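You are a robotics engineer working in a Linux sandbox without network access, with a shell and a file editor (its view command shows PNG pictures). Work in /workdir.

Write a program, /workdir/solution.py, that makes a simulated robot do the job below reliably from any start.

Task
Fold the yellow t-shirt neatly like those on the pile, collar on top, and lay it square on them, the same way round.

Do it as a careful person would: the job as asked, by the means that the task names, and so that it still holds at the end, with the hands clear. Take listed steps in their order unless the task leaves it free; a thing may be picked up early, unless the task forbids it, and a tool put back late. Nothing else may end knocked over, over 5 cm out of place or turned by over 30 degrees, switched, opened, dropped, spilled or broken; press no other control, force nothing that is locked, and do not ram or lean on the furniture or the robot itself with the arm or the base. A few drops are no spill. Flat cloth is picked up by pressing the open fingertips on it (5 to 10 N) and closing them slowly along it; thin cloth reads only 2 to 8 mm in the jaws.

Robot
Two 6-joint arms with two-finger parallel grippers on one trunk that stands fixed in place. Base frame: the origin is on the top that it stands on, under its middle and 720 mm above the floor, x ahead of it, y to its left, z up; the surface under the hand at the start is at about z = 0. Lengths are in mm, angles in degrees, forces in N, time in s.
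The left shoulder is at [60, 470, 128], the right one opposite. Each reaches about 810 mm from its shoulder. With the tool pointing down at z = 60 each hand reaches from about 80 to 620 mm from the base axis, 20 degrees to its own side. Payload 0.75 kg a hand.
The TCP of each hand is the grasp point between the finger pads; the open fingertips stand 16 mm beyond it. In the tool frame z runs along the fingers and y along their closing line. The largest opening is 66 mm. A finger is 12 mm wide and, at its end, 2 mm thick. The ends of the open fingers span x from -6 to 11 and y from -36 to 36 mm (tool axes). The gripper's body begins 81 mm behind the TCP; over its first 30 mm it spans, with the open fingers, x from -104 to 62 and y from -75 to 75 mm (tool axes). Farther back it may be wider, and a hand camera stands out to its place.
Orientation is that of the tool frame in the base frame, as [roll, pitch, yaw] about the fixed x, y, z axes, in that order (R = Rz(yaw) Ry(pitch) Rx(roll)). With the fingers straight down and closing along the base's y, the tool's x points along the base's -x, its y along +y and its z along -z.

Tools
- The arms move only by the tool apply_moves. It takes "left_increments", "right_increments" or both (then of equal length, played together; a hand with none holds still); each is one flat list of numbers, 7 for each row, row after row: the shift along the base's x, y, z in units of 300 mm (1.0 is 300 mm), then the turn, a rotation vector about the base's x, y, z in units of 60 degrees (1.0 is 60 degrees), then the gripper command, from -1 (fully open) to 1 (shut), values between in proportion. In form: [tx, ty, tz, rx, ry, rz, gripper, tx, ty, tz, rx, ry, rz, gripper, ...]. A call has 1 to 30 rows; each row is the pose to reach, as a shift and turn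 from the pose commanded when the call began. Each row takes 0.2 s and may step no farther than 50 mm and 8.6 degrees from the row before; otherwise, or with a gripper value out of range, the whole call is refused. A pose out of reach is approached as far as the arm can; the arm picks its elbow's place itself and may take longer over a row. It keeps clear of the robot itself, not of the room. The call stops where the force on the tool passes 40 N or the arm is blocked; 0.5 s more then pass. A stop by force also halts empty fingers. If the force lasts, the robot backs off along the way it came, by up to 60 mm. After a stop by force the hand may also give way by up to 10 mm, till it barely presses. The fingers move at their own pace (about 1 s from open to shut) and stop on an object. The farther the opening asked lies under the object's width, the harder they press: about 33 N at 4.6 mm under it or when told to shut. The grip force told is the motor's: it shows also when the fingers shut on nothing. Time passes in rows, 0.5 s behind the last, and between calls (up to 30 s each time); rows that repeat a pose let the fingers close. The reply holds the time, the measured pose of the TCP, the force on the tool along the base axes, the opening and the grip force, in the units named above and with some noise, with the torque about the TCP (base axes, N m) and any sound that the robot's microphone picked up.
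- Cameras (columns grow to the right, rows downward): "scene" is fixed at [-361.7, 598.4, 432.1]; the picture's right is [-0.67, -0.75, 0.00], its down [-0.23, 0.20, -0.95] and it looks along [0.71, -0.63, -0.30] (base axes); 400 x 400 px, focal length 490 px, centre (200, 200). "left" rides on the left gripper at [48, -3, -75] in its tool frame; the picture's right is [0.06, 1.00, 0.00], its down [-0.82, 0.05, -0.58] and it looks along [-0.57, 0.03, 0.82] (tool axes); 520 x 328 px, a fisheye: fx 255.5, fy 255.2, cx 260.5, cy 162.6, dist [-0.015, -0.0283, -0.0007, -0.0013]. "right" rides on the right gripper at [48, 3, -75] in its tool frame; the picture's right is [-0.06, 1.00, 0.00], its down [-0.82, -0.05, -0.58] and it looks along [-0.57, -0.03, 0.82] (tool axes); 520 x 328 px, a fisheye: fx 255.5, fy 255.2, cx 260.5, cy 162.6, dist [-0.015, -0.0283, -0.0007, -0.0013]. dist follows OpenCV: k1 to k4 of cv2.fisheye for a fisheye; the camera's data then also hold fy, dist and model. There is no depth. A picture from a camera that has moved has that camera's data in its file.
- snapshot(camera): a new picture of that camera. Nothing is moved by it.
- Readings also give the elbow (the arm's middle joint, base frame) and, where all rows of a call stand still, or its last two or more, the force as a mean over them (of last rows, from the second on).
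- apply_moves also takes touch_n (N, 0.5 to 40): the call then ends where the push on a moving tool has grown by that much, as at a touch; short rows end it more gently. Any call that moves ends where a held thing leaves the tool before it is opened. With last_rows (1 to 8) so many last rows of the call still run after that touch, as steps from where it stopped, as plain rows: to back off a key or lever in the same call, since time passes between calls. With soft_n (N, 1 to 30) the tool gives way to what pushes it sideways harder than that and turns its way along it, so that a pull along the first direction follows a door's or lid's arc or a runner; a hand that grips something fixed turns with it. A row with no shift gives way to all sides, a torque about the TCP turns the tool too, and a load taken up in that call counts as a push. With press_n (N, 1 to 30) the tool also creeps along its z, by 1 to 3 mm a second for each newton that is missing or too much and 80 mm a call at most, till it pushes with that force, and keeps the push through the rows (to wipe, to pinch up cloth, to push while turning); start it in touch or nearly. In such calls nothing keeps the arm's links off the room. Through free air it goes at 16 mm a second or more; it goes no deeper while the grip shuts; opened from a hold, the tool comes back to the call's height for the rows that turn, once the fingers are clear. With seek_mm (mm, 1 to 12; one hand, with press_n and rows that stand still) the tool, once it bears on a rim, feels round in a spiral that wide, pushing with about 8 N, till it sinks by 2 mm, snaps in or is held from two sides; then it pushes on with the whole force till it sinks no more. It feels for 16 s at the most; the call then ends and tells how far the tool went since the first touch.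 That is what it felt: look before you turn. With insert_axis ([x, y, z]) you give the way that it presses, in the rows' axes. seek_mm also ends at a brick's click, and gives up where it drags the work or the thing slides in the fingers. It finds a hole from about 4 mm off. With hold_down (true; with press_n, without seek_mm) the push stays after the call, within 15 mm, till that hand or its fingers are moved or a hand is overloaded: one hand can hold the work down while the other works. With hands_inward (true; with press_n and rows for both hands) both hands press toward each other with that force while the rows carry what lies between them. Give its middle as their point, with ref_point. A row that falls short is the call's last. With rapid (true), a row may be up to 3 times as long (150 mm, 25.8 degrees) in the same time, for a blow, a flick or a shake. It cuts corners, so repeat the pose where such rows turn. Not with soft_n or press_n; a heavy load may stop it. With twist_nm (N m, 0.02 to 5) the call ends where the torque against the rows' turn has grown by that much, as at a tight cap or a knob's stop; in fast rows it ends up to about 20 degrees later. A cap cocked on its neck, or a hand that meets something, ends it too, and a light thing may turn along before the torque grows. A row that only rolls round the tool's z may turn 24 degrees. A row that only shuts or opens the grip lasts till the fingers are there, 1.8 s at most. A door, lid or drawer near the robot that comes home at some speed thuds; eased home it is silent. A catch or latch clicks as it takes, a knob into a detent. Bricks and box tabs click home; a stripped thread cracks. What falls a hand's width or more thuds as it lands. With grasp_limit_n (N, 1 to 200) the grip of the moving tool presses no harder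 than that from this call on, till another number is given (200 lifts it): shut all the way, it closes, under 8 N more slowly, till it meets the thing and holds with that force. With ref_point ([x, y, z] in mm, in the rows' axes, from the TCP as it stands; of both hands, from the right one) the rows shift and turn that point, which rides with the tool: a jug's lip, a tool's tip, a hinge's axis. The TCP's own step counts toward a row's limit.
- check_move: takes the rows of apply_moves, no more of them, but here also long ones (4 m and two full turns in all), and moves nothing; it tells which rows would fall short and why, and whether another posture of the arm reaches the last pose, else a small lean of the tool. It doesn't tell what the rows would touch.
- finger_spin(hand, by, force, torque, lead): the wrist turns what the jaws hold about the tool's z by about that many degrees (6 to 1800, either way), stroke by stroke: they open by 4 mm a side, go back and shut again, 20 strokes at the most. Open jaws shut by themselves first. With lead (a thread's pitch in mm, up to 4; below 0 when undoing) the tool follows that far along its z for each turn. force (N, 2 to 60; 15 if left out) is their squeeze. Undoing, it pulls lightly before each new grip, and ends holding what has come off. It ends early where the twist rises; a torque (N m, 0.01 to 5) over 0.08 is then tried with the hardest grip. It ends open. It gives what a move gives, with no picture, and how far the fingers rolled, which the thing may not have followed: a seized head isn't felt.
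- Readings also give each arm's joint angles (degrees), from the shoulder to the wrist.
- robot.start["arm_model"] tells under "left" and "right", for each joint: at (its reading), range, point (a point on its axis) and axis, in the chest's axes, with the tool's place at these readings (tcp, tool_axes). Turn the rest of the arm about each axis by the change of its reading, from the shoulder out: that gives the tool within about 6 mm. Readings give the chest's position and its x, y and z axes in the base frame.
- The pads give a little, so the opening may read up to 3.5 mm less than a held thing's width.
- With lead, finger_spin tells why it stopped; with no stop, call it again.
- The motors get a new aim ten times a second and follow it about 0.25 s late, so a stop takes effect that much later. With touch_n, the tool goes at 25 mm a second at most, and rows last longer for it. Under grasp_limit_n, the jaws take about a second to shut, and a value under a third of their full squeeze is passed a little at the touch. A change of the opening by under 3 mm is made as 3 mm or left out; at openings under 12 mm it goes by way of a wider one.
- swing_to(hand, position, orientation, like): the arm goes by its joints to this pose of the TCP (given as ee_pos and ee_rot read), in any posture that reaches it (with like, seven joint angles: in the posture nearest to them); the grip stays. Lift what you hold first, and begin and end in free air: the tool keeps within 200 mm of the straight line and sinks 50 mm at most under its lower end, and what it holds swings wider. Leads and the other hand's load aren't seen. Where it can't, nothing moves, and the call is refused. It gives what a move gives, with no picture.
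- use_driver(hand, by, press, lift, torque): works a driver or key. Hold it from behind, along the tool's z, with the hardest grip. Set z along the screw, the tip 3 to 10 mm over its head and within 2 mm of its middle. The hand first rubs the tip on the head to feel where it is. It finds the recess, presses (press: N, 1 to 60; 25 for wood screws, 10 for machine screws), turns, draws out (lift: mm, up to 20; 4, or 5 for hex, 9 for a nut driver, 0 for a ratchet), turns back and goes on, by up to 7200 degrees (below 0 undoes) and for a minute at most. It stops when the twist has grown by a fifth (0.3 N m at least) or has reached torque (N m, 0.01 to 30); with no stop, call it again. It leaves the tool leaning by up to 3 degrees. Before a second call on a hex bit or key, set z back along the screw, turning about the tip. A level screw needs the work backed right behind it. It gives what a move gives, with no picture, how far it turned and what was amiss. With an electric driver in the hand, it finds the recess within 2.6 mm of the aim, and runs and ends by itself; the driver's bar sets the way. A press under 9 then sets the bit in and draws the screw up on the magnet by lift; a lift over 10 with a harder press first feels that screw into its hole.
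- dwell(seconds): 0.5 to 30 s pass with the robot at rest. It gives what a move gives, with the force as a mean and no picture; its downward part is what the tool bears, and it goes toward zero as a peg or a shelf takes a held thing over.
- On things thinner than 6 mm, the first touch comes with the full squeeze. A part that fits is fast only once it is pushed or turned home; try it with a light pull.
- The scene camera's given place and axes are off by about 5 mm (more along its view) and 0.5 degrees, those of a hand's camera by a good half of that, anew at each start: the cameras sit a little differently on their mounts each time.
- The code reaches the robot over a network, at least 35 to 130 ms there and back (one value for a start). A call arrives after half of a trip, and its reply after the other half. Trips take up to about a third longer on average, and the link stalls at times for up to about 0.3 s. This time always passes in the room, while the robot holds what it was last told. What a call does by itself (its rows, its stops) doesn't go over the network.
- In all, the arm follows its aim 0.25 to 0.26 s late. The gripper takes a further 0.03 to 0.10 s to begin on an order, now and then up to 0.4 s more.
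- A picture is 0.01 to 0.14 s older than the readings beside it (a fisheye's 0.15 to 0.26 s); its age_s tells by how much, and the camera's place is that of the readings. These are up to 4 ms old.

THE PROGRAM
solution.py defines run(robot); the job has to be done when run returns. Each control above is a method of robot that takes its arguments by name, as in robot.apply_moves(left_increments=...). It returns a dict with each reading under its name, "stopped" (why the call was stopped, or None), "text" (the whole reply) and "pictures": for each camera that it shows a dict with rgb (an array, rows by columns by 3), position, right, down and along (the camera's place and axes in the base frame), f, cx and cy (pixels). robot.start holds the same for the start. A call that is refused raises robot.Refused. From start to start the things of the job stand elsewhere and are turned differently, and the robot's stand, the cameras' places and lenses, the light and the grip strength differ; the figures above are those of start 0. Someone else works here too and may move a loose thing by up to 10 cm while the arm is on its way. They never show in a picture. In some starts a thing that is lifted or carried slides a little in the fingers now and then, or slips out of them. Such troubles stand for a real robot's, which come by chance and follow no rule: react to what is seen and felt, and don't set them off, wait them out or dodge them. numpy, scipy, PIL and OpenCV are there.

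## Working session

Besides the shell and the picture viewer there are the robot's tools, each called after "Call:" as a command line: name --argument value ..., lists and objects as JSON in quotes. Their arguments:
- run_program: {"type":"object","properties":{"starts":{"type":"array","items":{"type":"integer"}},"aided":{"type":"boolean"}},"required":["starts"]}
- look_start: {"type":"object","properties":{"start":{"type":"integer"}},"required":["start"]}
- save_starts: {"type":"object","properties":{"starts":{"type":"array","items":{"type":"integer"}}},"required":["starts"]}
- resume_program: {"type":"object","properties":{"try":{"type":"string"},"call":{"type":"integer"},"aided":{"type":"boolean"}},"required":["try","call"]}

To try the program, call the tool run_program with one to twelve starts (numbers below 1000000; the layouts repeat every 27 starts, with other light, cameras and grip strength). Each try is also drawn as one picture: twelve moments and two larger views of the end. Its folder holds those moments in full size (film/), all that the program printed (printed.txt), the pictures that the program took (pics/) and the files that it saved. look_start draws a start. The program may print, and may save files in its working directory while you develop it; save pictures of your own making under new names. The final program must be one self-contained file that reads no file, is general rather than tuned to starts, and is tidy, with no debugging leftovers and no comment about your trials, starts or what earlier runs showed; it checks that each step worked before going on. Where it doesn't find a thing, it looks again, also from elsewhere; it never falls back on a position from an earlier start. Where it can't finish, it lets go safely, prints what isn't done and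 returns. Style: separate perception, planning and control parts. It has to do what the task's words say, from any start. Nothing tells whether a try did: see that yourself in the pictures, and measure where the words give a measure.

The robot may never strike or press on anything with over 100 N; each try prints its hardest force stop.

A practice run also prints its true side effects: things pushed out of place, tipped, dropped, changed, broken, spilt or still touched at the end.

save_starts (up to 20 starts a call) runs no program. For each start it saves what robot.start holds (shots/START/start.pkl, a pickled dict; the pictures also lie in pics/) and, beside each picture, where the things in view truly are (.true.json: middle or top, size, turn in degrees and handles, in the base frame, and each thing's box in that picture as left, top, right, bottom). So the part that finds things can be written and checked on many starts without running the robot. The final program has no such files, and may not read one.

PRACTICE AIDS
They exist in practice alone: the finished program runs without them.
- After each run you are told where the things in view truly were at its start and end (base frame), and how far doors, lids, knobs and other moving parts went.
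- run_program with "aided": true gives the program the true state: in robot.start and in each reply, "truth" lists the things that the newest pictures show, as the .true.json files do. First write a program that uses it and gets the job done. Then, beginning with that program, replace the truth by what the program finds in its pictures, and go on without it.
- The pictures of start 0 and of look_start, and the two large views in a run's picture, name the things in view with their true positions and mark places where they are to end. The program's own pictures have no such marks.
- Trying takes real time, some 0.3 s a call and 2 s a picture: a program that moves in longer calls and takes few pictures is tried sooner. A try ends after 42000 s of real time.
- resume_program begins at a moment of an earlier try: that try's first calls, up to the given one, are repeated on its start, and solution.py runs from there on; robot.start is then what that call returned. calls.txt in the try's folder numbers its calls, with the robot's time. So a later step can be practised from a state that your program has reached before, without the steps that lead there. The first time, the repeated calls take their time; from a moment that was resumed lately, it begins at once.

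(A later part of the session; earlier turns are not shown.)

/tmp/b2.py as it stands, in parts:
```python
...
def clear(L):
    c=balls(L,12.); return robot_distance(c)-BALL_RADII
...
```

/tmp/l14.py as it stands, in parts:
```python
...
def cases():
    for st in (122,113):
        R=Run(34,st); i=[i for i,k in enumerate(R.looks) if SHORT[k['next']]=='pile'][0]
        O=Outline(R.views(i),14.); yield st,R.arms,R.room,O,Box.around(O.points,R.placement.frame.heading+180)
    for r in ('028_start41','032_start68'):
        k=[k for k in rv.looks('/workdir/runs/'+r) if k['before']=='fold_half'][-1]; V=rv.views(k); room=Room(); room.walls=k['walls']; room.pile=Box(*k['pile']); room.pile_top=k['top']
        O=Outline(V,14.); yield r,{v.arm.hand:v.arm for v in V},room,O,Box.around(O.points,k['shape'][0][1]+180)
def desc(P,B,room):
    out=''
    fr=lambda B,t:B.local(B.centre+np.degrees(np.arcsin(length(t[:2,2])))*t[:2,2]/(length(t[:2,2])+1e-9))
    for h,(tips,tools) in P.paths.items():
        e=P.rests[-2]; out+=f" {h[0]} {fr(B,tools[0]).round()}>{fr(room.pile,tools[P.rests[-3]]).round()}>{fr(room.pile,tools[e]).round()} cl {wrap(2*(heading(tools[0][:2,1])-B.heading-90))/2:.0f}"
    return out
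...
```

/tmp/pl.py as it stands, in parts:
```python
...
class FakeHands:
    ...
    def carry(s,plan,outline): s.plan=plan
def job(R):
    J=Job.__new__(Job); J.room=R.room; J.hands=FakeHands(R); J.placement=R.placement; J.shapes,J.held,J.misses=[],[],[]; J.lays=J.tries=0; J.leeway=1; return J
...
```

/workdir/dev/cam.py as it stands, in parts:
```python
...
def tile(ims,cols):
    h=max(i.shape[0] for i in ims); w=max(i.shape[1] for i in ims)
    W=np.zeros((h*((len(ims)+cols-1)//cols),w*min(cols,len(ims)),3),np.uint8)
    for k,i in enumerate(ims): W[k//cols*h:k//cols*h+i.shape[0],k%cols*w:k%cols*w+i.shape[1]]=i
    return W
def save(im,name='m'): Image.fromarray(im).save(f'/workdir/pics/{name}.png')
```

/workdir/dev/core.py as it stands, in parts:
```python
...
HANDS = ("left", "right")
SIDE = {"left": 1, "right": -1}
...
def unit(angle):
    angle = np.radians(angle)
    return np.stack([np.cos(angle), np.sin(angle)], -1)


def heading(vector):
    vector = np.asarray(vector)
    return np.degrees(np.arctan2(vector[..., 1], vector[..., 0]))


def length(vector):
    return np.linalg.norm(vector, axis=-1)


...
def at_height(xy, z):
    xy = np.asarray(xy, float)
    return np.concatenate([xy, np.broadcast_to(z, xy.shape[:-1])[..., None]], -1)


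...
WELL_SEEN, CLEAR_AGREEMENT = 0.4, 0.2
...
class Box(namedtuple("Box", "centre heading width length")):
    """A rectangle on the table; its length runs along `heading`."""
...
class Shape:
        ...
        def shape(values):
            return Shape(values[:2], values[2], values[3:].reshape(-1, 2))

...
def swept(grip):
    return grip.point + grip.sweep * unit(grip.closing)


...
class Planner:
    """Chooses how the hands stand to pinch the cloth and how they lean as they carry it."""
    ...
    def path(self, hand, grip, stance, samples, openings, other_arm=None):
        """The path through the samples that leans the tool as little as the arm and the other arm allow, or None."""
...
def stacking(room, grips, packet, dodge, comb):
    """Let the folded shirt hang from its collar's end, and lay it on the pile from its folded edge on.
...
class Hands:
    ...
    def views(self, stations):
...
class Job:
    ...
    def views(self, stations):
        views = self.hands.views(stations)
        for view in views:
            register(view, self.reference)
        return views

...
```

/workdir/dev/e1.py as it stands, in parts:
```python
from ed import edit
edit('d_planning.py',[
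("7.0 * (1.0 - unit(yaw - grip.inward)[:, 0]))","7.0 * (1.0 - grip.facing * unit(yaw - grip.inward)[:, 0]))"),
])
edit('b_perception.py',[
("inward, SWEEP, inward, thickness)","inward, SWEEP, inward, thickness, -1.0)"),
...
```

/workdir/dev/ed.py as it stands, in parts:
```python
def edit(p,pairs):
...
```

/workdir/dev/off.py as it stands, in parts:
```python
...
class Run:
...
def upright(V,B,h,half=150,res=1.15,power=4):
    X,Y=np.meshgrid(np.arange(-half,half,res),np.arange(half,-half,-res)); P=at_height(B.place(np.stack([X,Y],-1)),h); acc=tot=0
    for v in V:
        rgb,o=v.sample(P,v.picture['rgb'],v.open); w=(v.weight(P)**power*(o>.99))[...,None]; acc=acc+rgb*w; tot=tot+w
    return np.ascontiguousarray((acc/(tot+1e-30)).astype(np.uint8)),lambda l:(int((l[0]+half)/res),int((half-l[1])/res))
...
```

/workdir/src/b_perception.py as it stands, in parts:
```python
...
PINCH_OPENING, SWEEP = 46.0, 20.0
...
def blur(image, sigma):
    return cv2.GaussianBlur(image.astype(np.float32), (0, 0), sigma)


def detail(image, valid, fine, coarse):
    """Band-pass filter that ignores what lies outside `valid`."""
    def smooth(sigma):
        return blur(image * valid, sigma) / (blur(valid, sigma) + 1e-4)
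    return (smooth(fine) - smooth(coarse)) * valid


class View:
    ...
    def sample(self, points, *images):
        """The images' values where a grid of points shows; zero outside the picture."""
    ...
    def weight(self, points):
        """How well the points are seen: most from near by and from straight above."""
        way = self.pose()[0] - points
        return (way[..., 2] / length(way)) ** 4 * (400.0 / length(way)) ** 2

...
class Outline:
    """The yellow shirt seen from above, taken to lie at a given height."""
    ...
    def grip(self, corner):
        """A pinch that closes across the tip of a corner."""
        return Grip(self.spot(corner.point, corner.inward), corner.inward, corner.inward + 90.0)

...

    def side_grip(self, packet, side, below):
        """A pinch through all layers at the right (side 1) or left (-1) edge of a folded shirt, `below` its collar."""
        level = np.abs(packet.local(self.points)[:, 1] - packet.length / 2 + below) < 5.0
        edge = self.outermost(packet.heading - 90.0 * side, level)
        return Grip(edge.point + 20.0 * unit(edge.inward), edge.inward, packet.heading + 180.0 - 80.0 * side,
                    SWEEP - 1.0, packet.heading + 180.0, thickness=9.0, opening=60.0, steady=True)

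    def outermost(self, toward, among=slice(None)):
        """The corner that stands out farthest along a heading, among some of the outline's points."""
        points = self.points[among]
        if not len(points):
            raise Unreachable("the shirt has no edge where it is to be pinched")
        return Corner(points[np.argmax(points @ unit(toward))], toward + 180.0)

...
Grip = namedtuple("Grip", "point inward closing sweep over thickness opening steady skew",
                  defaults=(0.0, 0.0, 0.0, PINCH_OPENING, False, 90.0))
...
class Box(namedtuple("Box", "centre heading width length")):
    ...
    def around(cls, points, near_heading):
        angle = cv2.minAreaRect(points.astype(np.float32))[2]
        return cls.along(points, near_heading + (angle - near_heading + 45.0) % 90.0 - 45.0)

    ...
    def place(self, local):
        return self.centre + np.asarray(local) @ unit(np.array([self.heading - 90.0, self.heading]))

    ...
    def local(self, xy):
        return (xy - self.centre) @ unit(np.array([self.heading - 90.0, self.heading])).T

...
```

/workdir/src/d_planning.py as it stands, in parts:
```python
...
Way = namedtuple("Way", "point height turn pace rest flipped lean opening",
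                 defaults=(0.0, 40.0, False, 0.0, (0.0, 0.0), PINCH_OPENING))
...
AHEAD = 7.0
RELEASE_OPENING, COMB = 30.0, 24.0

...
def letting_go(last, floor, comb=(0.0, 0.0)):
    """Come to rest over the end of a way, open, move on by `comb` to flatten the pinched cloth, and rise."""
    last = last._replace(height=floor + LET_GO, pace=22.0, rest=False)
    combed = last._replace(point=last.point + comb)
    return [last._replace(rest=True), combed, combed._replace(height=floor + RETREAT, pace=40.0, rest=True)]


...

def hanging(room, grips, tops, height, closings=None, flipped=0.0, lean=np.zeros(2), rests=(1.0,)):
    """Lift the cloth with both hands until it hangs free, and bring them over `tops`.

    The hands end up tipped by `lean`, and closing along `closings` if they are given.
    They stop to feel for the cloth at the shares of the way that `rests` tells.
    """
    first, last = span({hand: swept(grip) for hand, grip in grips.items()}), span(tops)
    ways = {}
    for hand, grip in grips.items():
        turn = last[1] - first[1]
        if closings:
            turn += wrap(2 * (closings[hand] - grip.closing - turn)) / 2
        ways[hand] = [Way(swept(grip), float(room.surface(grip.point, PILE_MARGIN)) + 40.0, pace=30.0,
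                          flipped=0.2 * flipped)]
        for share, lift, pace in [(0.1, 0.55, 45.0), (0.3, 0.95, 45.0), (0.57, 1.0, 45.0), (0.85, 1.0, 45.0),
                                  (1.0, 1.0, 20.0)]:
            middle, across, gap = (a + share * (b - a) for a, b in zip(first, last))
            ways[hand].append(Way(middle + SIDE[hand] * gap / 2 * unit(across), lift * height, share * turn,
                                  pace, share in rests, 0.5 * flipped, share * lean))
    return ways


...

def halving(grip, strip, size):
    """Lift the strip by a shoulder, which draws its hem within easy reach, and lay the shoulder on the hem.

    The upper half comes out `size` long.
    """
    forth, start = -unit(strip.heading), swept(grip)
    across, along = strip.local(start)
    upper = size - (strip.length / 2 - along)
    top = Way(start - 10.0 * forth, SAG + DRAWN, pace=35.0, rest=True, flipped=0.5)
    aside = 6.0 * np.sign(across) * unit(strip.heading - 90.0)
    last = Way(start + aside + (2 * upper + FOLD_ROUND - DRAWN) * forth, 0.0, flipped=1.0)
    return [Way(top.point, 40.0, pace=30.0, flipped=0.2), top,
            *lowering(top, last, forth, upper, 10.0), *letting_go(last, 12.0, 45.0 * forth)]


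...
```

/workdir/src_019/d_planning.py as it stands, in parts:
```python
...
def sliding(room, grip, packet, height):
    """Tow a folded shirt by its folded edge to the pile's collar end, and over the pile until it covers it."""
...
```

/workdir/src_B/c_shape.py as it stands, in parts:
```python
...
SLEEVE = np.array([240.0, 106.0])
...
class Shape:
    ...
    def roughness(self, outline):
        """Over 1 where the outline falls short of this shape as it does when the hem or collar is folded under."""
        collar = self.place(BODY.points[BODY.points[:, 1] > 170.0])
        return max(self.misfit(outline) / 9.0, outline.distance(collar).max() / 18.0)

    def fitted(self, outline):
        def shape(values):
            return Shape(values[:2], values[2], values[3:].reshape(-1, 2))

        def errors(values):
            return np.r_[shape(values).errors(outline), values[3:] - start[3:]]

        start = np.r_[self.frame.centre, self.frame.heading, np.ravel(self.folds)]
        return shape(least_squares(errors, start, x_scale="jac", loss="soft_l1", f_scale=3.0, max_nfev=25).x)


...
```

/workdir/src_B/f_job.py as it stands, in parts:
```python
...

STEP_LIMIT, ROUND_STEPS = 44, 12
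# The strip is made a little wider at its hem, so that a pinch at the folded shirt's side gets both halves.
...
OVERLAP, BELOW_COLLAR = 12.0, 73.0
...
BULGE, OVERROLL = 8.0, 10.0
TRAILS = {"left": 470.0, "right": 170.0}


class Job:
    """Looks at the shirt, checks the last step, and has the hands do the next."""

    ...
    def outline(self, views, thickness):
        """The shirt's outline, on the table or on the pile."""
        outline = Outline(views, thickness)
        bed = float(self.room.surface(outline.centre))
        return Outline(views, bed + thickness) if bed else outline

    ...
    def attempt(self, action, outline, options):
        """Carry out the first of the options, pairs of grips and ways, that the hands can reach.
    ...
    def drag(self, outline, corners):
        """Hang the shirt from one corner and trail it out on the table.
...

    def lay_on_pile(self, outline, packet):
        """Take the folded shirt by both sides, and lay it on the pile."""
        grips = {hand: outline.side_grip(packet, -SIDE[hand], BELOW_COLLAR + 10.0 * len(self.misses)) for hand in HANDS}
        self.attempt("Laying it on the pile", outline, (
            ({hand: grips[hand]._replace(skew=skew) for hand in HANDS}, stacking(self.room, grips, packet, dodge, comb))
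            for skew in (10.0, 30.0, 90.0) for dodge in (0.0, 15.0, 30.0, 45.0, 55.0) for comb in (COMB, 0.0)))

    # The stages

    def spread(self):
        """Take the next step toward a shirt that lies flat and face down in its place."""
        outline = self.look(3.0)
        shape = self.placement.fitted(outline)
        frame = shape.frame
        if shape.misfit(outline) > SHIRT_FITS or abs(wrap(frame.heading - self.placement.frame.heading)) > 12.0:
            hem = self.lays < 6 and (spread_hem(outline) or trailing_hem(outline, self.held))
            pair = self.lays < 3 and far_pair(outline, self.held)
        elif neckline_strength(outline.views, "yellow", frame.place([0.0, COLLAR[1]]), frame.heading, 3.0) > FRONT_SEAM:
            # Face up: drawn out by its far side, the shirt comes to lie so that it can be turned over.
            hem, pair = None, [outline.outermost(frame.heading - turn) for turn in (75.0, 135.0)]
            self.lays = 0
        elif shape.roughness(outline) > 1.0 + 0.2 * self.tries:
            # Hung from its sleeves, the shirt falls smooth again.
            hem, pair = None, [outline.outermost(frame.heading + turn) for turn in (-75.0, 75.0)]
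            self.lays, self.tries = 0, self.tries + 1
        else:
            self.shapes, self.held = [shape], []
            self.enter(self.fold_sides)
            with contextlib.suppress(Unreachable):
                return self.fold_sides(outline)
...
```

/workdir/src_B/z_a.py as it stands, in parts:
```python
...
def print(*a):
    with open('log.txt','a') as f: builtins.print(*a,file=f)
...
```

View /workdir/pics/a.png

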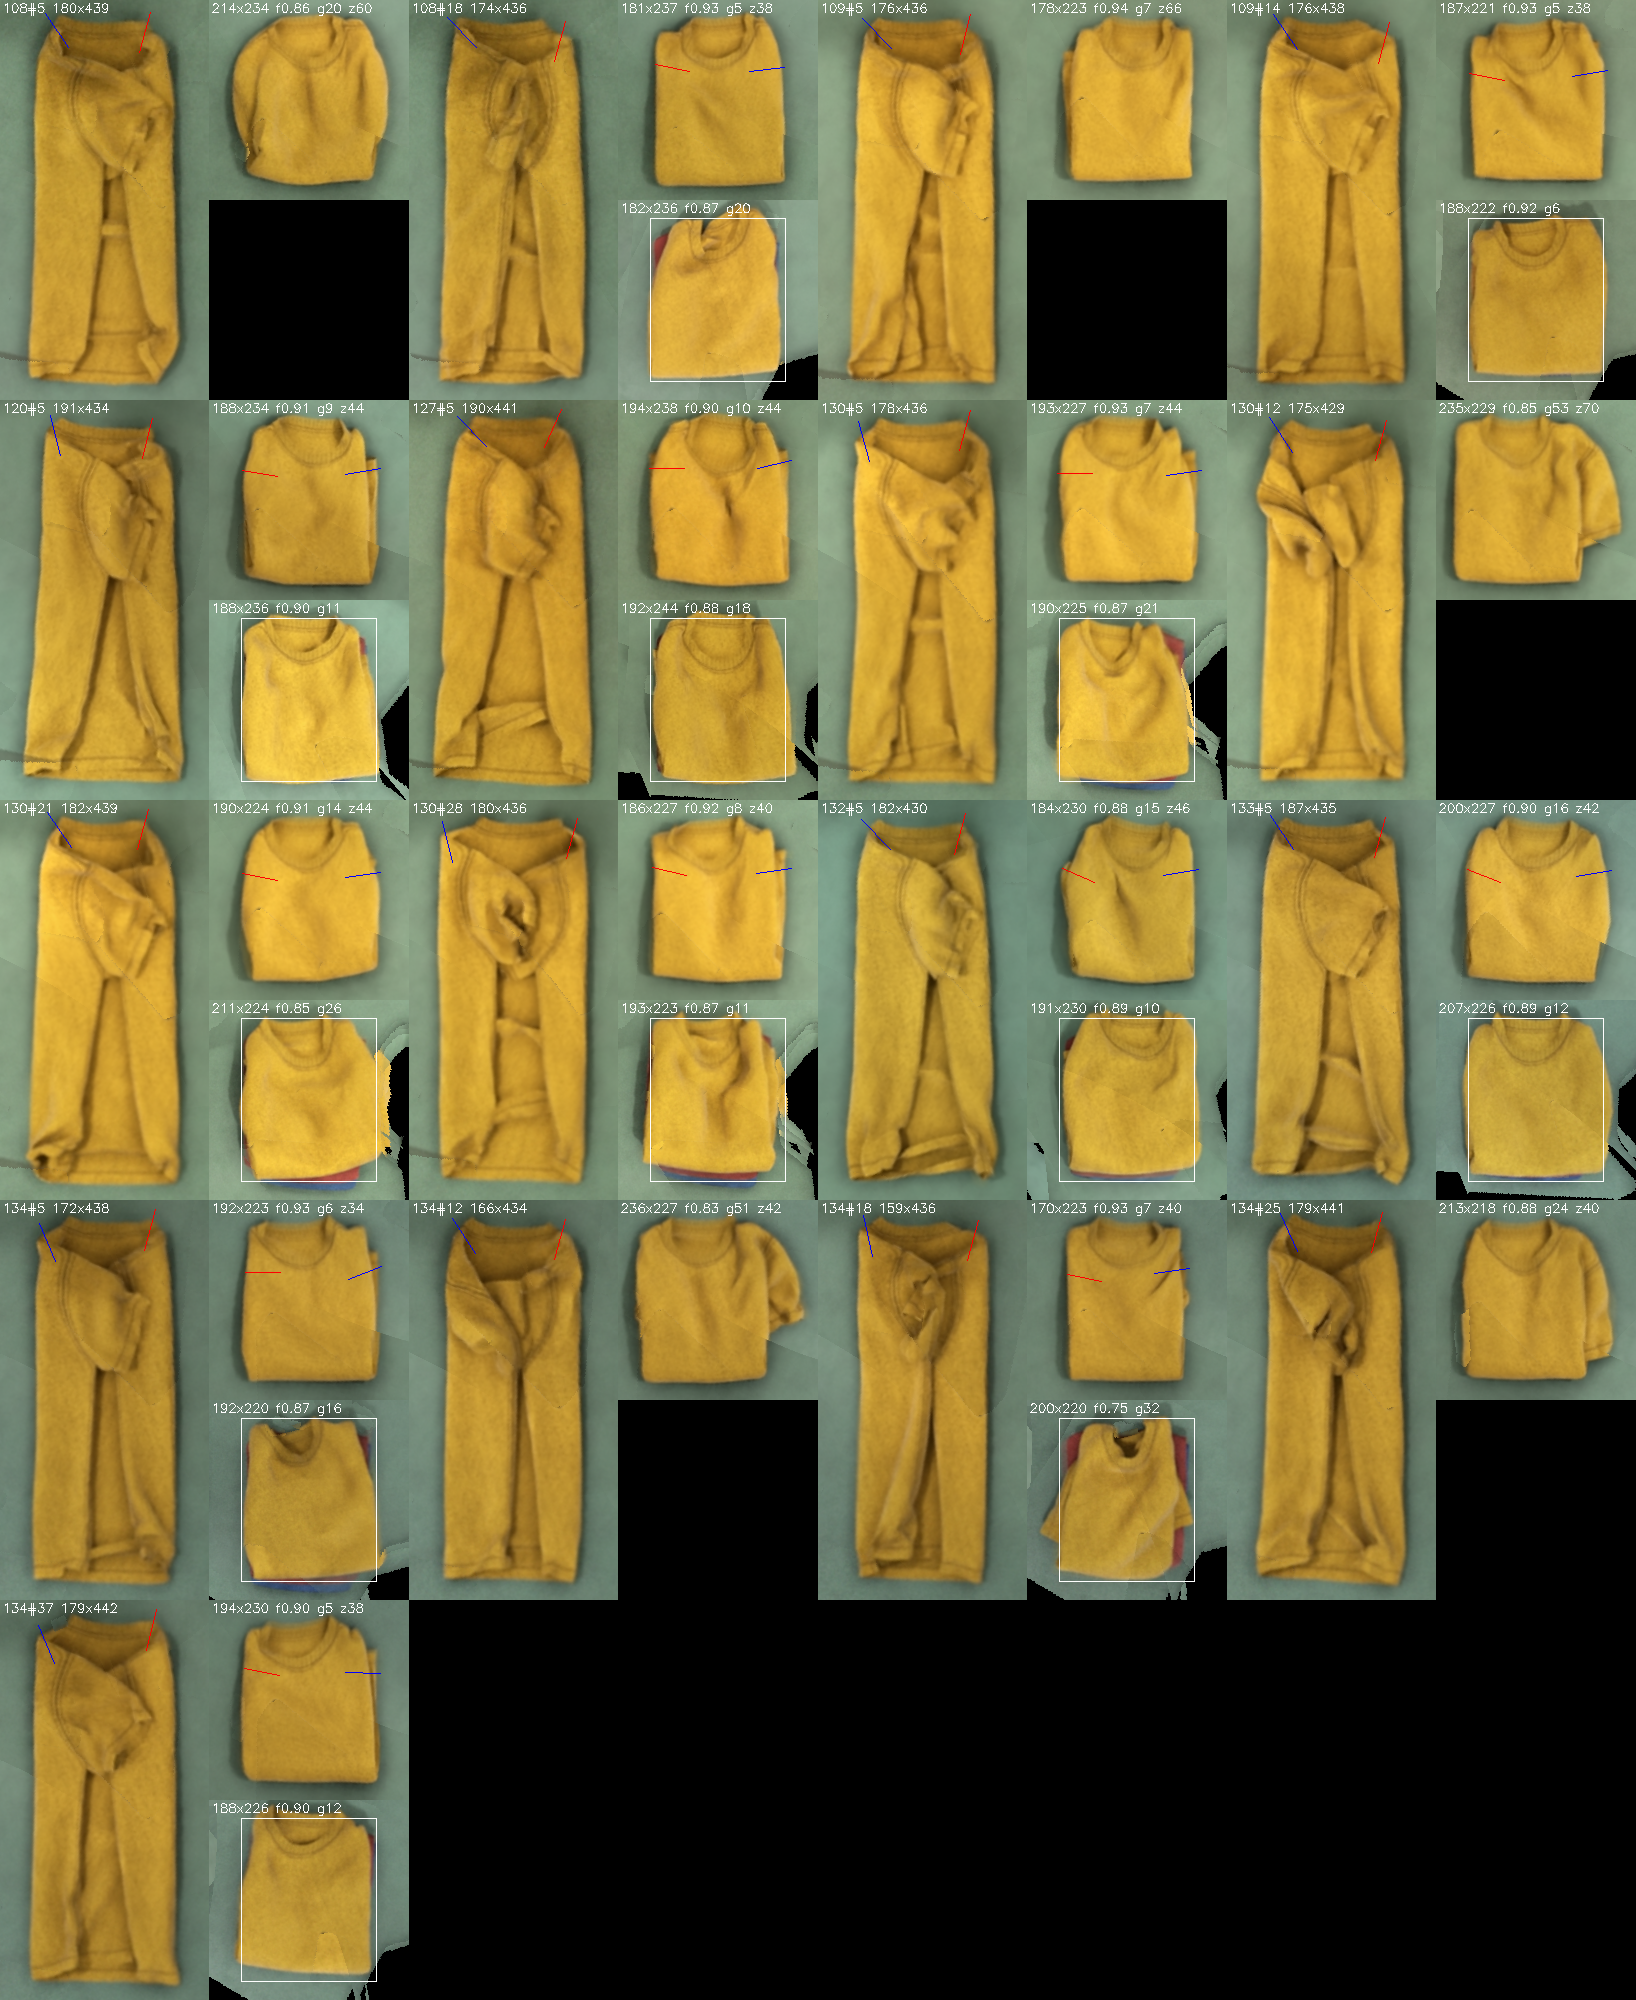

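```bash
cd /workdir/dev; cat > /tmp/nw.py <<'E'
import sys; sys.path.insert(0,'/tmp')
from l14 import *
def one(a):
    st,i=a; R=Run(34,st); O=Outline(R.views(i),14.); B=Box.around(O.points,R.placement.frame.heading+180); PL=Planner(R.arms,R.room); room=R.room
    g0={h:O.side_grip(B,-SIDE[h],73.) for h in HANDS}; gap=length(swept(g0['left'])-swept(g0['right'])); out=[f'{st}#{i} w{B.width:.0f} gap {gap:.0f}']
    for want in sorted({gap,max(gap,108),max(gap,114)}):
        grips={h:g._replace(sweep=g.sweep-(want-gap)/2,skew=10.) for h,g in g0.items()}
        for dodge in (0,15,25):
            try: P=PL.carry(grips,stacking(room,grips,B,dodge,24.)); out.append(f'   {want:.0f} {dodge}'+desc(P,B,room)); break
            except Unreachable: pass
    return '\n'.join(out)
from multiprocessing import Pool
with Pool(2) as P: print('\n'.join(P.map(one,[(108,19),(109,15),(113,10),(120,6),(127,6),(130,6),(130,29),(132,6),(133,6),(134,6),(134,19),(134,38)],1)))
E
time python3 /tmp/nw.py
```

```text
108#19 w181 gap 97
   97 0 l [12. 19.]>[48.  1.]>[23. 16.] cl -12 r [ -1. -43.]>[ -1. -43.]>[ -1. -43.] cl 7
   108 0 l [12. 19.]>[47.  1.]>[23. 16.] cl -12 r [ -5. -22.]>[ -5. -22.]>[ -5. -22.] cl 8
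   114 0 l [12. 19.]>[47.  0.]>[23. 16.] cl -12 r [ -5. -22.]>[ -5. -22.]>[ -5. -22.] cl 8
109#15 w187 gap 105
   105 15 l [12. 19.]>[29. -6.]>[20. 16.] cl -12 r [ -5. -22.]>[ -5. -37.]>[ -5. -22.] cl 8
   108 15 l [12. 19.]>[29. -6.]>[20. 16.] cl -12 r [ -5. -22.]>[ -5. -37.]>[ -5. -22.] cl 8
   114 15 l [12. 19.]>[29. -6.]>[20. 16.] cl -12 r [ -6. -15.]>[ -6. -30.]>[ -6. -15.] cl 9
113#10 w186 gap 108
   108 15 l [12. 19.]>[17.  5.]>[12. 19.] cl -12 r [ -6. -15.]>[ -6. -30.]>[ -6. -15.] cl 9
   108 15 l [12. 19.]>[17.  5.]>[12. 19.] cl -12 r [ -6. -15.]>[ -6. -30.]>[ -6. -15.] cl 9
   114 15 l [11. 12.]>[16. -2.]>[11. 12.] cl -11 r [ -5. -22.]>[ -5. -37.]>[ -5. -22.] cl 8
120#6 w188 gap 106
   106 0 l [12. 19.]>[32. 23.]>[23. 23.] cl -12 r [ -5. -22.]>[ -5. -22.]>[ -5. -22.] cl 8
   108 0 l [13. 26.]>[33. 29.]>[23. 29.] cl -12 r [-7. -8.]>[ 1. -8.]>[  1. -14.] cl 9
   114 0 l [12. 19.]>[32. 23.]>[22. 23.] cl -12 r [ -6. -15.]>[ -1. -15.]>[ -2. -18.] cl 9
127#6 w194 gap 112
   112 0 l [9. 7.]>[33.  3.]>[15.  7.] cl -1 r [-15.  33.]>[-15.  33.]>[-11.  32.] cl 13
   114 0 l [9. 7.]>[33.  3.]>[14.  7.] cl -1 r [-15.  33.]>[-15.  33.]>[-11.  32.] cl 13
130#6 w193 gap 114
   114 15 l [12. 19.]>[37.  6.]>[37. 24.] cl -12 r [ -5. -22.]>[ -5. -37.]>[ 26. -29.] cl 8
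130#29 w186 gap 104
   104 15 l [12. 19.]>[37.  6.]>[27. 22.] cl -12 r [ -4. -29.]>[ -4. -44.]>[ 24. -36.] cl 8
   108 15 l [12. 19.]>[37.  6.]>[37. 24.] cl -12 r [ -5. -22.]>[ -5. -37.]>[ 26. -30.] cl 8
   114 0 l [10.  5.]>[35.  6.]>[24.  8.] cl -11 r [ -9. -28.]>[  9. -19.]>[ 24. -36.] cl -2
132#6 w184 gap 105
   105 0 l [13. 26.]>[18. 27.]>[13. 26.] cl -12 r [ -6. -15.]>[ -6. -15.]>[ -4. -16.] cl 9
   108 0 l [13. 26.]>[18. 27.]>[13. 26.] cl -12 r [-7. -8.]>[-9. -9.]>[-7. -8.] cl 9
   114 0 l [12. 19.]>[22. 22.]>[12. 19.] cl -12 r [ -6. -15.]>[ -6. -15.]>[ -6. -15.] cl 9
133#6 w200 gap 117
   117 15 l [12. 19.]>[32.  3.]>[17. 19.] cl -12 r [ -6. -15.]>[ -6. -30.]>[ -1. -17.] cl 9
134#6 w192 gap 107
   107 0 l [9. 7.]>[ 38. -12.]>[16.  4.] cl -1 r [-18.  23.]>[7. 6.]>[-18.  23.] cl 22
   108 0 l [9. 7.]>[ 38. -12.]>[16.  4.] cl -1 r [-18.  23.]>[7. 6.]>[-18.  23.] cl 22
   114 0 l [9. 7.]>[ 38. -12.]>[16.  4.] cl -1 r [-18.  23.]>[9. 4.]>[-18.  23.] cl 22
134#19 w170 gap 87
   87 15 l [12. 19.]>[34. -8.]>[23. 14.] cl -12 r [ -1. -43.]>[ -1. -58.]>[ -1. -43.] cl 7
   108 0 l [10.  5.]>[ 39. -14.]>[17.  2.] cl -11 r [-20.  30.]>[ 9. 10.]>[-17.  26.] cl 23
   114 0 l [10.  5.]>[ 35. -11.]>[16.  3.] cl -11 r [ -1. -43.]>[ -1. -43.]>[ -1. -43.] cl 7
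134#38 w194 gap 107
   107 0 l [10.  5.]>[ 39. -14.]>[16.  3.] cl -11 r [ -9. -35.]>[ -9. -35.]>[ -9. -35.] cl -3
   108 0 l [10.  5.]>[ 39. -14.]>[16.  3.] cl -11 r [ -9. -35.]>[ -9. -35.]>[ -9. -35.] cl -3
   114 0 l [10.  5.]>[ 39. -14.]>[16.  3.] cl -11 r [-18.  23.]>[7. 6.]>[-18.  23.] cl 22
real	0m39.650s
user	1m16.606s
sys	0m0.497s
```

```bash
cd /workdir/dev; cat > /tmp/lf.py <<'E'
import sys; sys.path.insert(0,'/workdir/dev')
from off import *
def hmap(views,box,floor,mx=18.,my=25.):
    x,y=box.width/2-mx,box.length/2-my
    patch=box.place(np.moveaxis(np.mgrid[-x:x:1.5,-y:y:1.5],0,-1))
    def agreement(height):
        points,grains,weights=at_height(patch,height),[],[]
        for view in views:
            image,valid=view.sample(points,view.brightness,view.yellow&view.open)
            grain=detail(image,valid>.99,.8,3.); weights.append((valid>.99)*view.weight(points)**.5); grains.append(weights[-1]*grain/np.sqrt(blur(grain**2,5.)+1e-6))
        products=[blur(np.sum(p,0)**2-np.sum(np.square(p),0),7.) for p in (grains,weights)]
        return products[0]/(products[1]+1e-3)
    H=np.arange(4.,80.,2.); S=np.array([agreement(floor+h) for h in H]); return H[S.argmax(0)]*(S.max(0)>CLEAR_AGREEMENT)
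def one(a):
    st,i=a; R=Run(34,st); V=R.views(i)[:10]; p=R.room.pile; O=Outline(V,R.room.pile_top+14); B=Box.around(O.points,p.heading); Z=hmap(V,B,R.room.pile_top-10,10.,8.)
    im,_=upright(V,B,R.room.pile_top+20.,half=130,res=1.); z=cv2.applyColorMap(np.clip(Z.T[::-1]*3.5,0,255).astype(np.uint8),cv2.COLORMAP_JET)[...,::-1]; z=cv2.resize(z,None,fx=1.5,fy=1.5); c=im*0; c[:z.shape[0],:z.shape[1]]=z[:260,:260]
    t=f'{st}#{i} top{R.room.pile_top:.0f} {np.percentile(Z[Z>0],[10,50,96])} {(Z>0).mean():.2f}'; cv2.putText(c,t,(0,255),0,.4,(255,255,255)); return np.hstack([im,c])
from multiprocessing import Pool
with Pool(2) as P: save(tile(P.map(one,[(108,20),(109,16),(113,11),(120,7),(122,9),(127,7),(130,7),(130,23),(130,30),(132,7),(133,7),(134,7),(134,20),(134,39)],1),3),'a')
E
time python3 /tmp/lf.py
```

```text
real	0m17.791s
user	0m32.077s
sys	0m1.096s
```

View /workdir/pics/a.png

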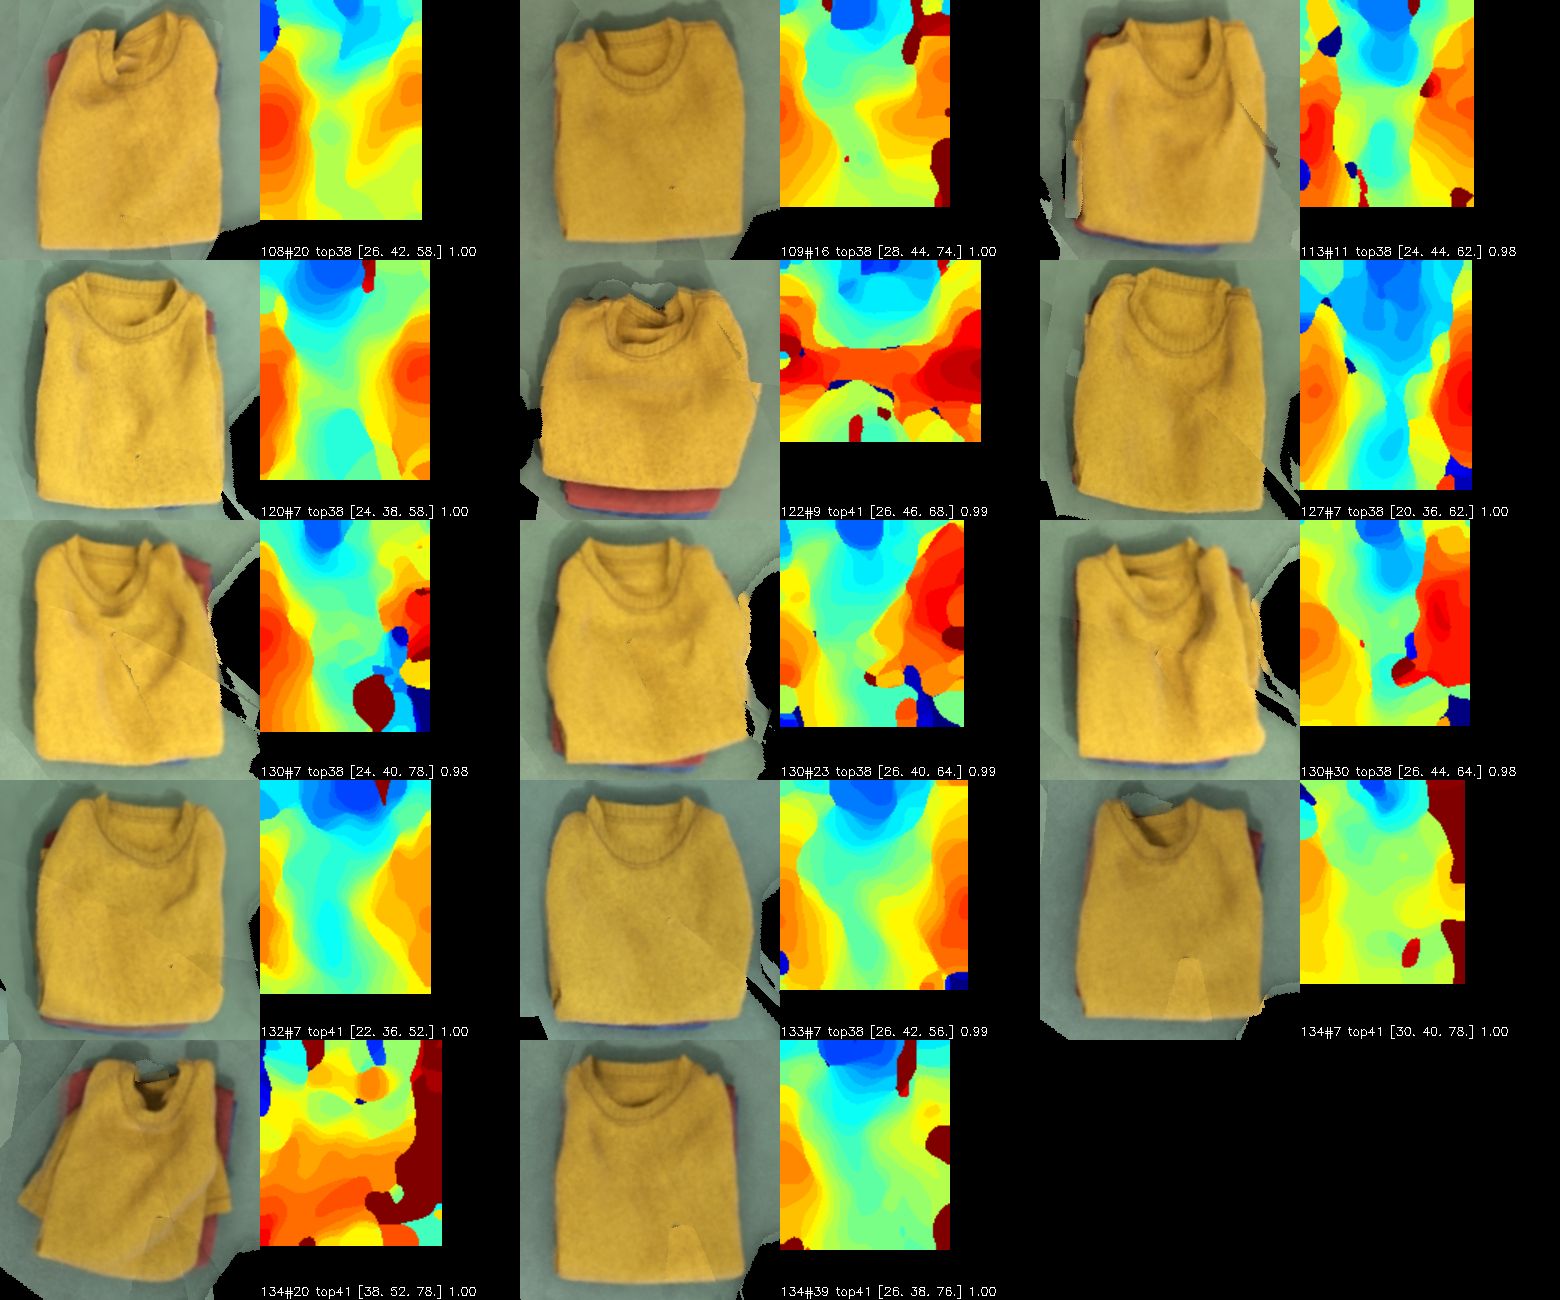

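```bash
cd /workdir/dev; python3 - <<'E'
from ed import edit
edit('b_perception.py',[
(("    def side_grip(self, packet, side, below):","    def outermost("),
'''    def packet_grip(self, packet, toward, among, closing):
        """A pinch through all layers of a folded shirt, where some of its edge stands out along a heading."""
        edge = self.outermost(toward, among)
        return Grip(edge.point + 20.0 * unit(edge.inward), edge.inward, closing, SWEEP - 1.0, packet.heading + 180.0,
                    thickness=9.0, opening=60.0, steady=True)

    def side_grip(self, packet, side, below):
        """A pinch at the right (side 1) or left (-1) edge of a folded shirt, `below` its collar."""
        level = np.abs(packet.local(self.points)[:, 1] - packet.length / 2 + below) < 5.0
        return self.packet_grip(packet, packet.heading - 90.0 * side, level, packet.heading + 180.0 - 80.0 * side)

    def fold_grip(self, packet):
        """A pinch in the middle of a folded shirt's folded edge."""
        middle = np.abs(packet.local(self.points)[:, 0]) < 5.0
        return self.packet_grip(packet, packet.heading + 180.0, middle, packet.heading)

'''),
])
edit('c_shape.py',[
("""    def fitted(self, outline):""",'''    def sleeve_tucked(self, outline):
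        """Whether the left sleeve lies folded in."""
        points = self.frame.local(outline.points)
        return not ((points[:, 0] < 30.0 - SLEEVE[0]) & (points[:, 1] > 0.0)).any()

    def fitted(self, outline):'''),
])
edit('d_planning.py',[
("RELEASE_OPENING, COMB = 30.0, 24.0","RELEASE_OPENING, COMB = 30.0, 36.0\nLEAST_SPAN, SLIDE = 108.0, 120.0"),
("def hanging(",'''def spaced(grips):
    """The grips at a folded shirt's sides, with their sweeps cut short so that both hands have room."""
    lack = max(LEAST_SPAN - length(swept(grips["left"]) - swept(grips["right"])), 0.0)
    return {hand: grip._replace(sweep=grip.sweep - lack / 2) for hand, grip in grips.items()}


def hanging('''),
("def halving(",'''def sliding(grip):
    """Draw the folded shirt over the table by its pinched edge."""
    forth, first = -unit(grip.inward), Way(swept(grip), 18.0, pace=25.0)
    last = first._replace(point=first.point + SLIDE * forth, opening=RELEASE_OPENING)
    return [first, last, *letting_go(last, 8.0, COMB * forth)]


def halving('''),
])
edit('f_job.py',[
("STEP_LIMIT, ROUND_STEPS = 44, 12","STEP_LIMIT, ROUND_STEPS = 46, 13"),
(("    def lay_on_pile(self, outline, packet):","    # The stages"),
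'''    def lay_on_pile(self, outline, packet):
        """Take the folded shirt by both sides, and lay it on the pile.

        Where the hands would have to tip far for that, the shirt is first drawn nearer to the left arm.
        """
        below = BELOW_COLLAR + 10.0 * len(self.misses)
        grips = spaced({hand: outline.side_grip(packet, -SIDE[hand], below) for hand in HANDS})
        try:
            self.attempt("Laying it on the pile", outline, (
                ({hand: grip._replace(skew=skew) for hand, grip in grips.items()},
                 stacking(self.room, grips, packet, dodge, comb))
                for skew, dodge in EASY_CARRIES + self.tries * HARD_CARRIES for comb in (COMB, 20.0, 0.0)))
        except Unreachable:
            if self.tries:
                raise
            grip, self.tries = outline.fold_grip(packet), 1
            with contextlib.suppress(Unreachable):
                self.attempt("Drawing it nearer", outline, [({"left": grip}, {"left": sliding(grip)})])

'''),
("""TRAILS = {"left": 470.0, "right": 170.0}
""","""TRAILS = {"left": 470.0, "right": 170.0}
# How far the fingers may close askew, and how far the hands tip, to carry the folded shirt; the best come first.
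EASY_CARRIES = list(itertools.product((10.0, 30.0), (0.0, 15.0, 25.0)))
HARD_CARRIES = list(itertools.product((30.0, 90.0), (15.0, 35.0, 45.0, 55.0)))
"""),
("""        elif shape.roughness(outline) > 1.0""","""        elif self.tries < 2 and shape.sleeve_tucked(outline):
            # Hung from the other sleeve, this one falls out.
            self.tries += 1
            return self.drag(outline, [outline.outermost(frame.heading - 75.0)])
        elif shape.roughness(outline) > 1.0"""),
])
E
python3 build.py; awk 'length>120' ../src/[a-f]_*.py; cat > /tmp/l14d.py <<'E'
import sys,time; sys.path.insert(0,'/tmp')
from l14 import *
import pl
class R: pass
for name,arms,room,O,B in cases():
    R.arms,R.room,R.placement=arms,room,None; J=pl.job(R); t=time.time(); pl.last.clear(); J.lay_on_pile(O,B); P=J.hands.plan
    print(name,J.tries,pl.last,f'{time.time()-t:.0f}s',{h:(g.point.round(),round(g.closing)) for h,g in P.grips.items()},P.rests,desc(P,B,room),[p.tips[P.rests[1]].round() for p in P.paths.values()])
E
python3 /tmp/l14d.py
```

```text
122 1 {'dodge': 25.0, 'comb': 0.0, 'skew': 90.0} 7s {'left': (array([327.,  53.]), 264)} [0, np.int64(9), np.int64(14)]  l [0. 9.]>[9. 1.]>[9. 1.] cl -90 [array([337., 153.,  13.])]
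113 0 {'dodge': 15.0, 'comb': 36.0, 'skew': 90.0} 3s {'left': (array([463.,  27.]), 546), 'right': (array([324., -15.]), 386)} [0, np.int64(14), np.int64(32), np.int64(44), np.int64(49)]  l [12. 19.]>[17.  5.]>[12. 19.] cl -12 r [ -6. -15.]>[ -6. -30.]>[ -6. -15.] cl 9 [array([326., -13., 188.]), array([238., -75., 188.])]
028_start41 1 {'dodge': 25.0, 'comb': 0.0, 'skew': 90.0} 6s {'left': (array([291.,  33.]), 256)} [0, np.int64(9), np.int64(14)]  l [-0.  9.]>[ 9. -1.]>[ 9. -1.] cl -90 [array([315., 131.,  13.])]
032_start68 1 {'dodge': 25.0, 'comb': 0.0, 'skew': 90.0} 10s {'left': (array([283.,  53.]), 265)} [0, np.int64(9), np.int64(14)]  l [-0.  9.]>[9. 1.]>[9. 1.] cl -90 [array([291., 153.,  13.])]
```

```bash
cd /workdir/dev; cat /tmp/st.py; python3 /tmp/st.py 34 122 9 43
```

```text
import sys; sys.path.insert(0,'/workdir/dev')
from off import *
n=int(sys.argv[1]); st=int(sys.argv[2]); lo,hi=int(sys.argv[3]),int(sys.argv[4]); ims=[]
R=Run(n,st)
for i in range(lo,min(hi,len(R.looks))):
    t=Top(R.views(i),4,x=(-140,680),y=(-380,440),res=2.6); t.im=t.im[:315,:315].copy(); t.text(f"{st}#{i} > {SHORT[R.looks[i]['next']]}")
    for f in R.looks[i]['hover']:
        v=R.view(f,False); tip=R.arms[f[1]].links(v.joints).tip; cv2.circle(t.im,t.px(tip),3,(255,0,0) if f[1]=='left' else (0,0,255),1)
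    ims.append(t.im)
save(tile(ims,5),'a')
```

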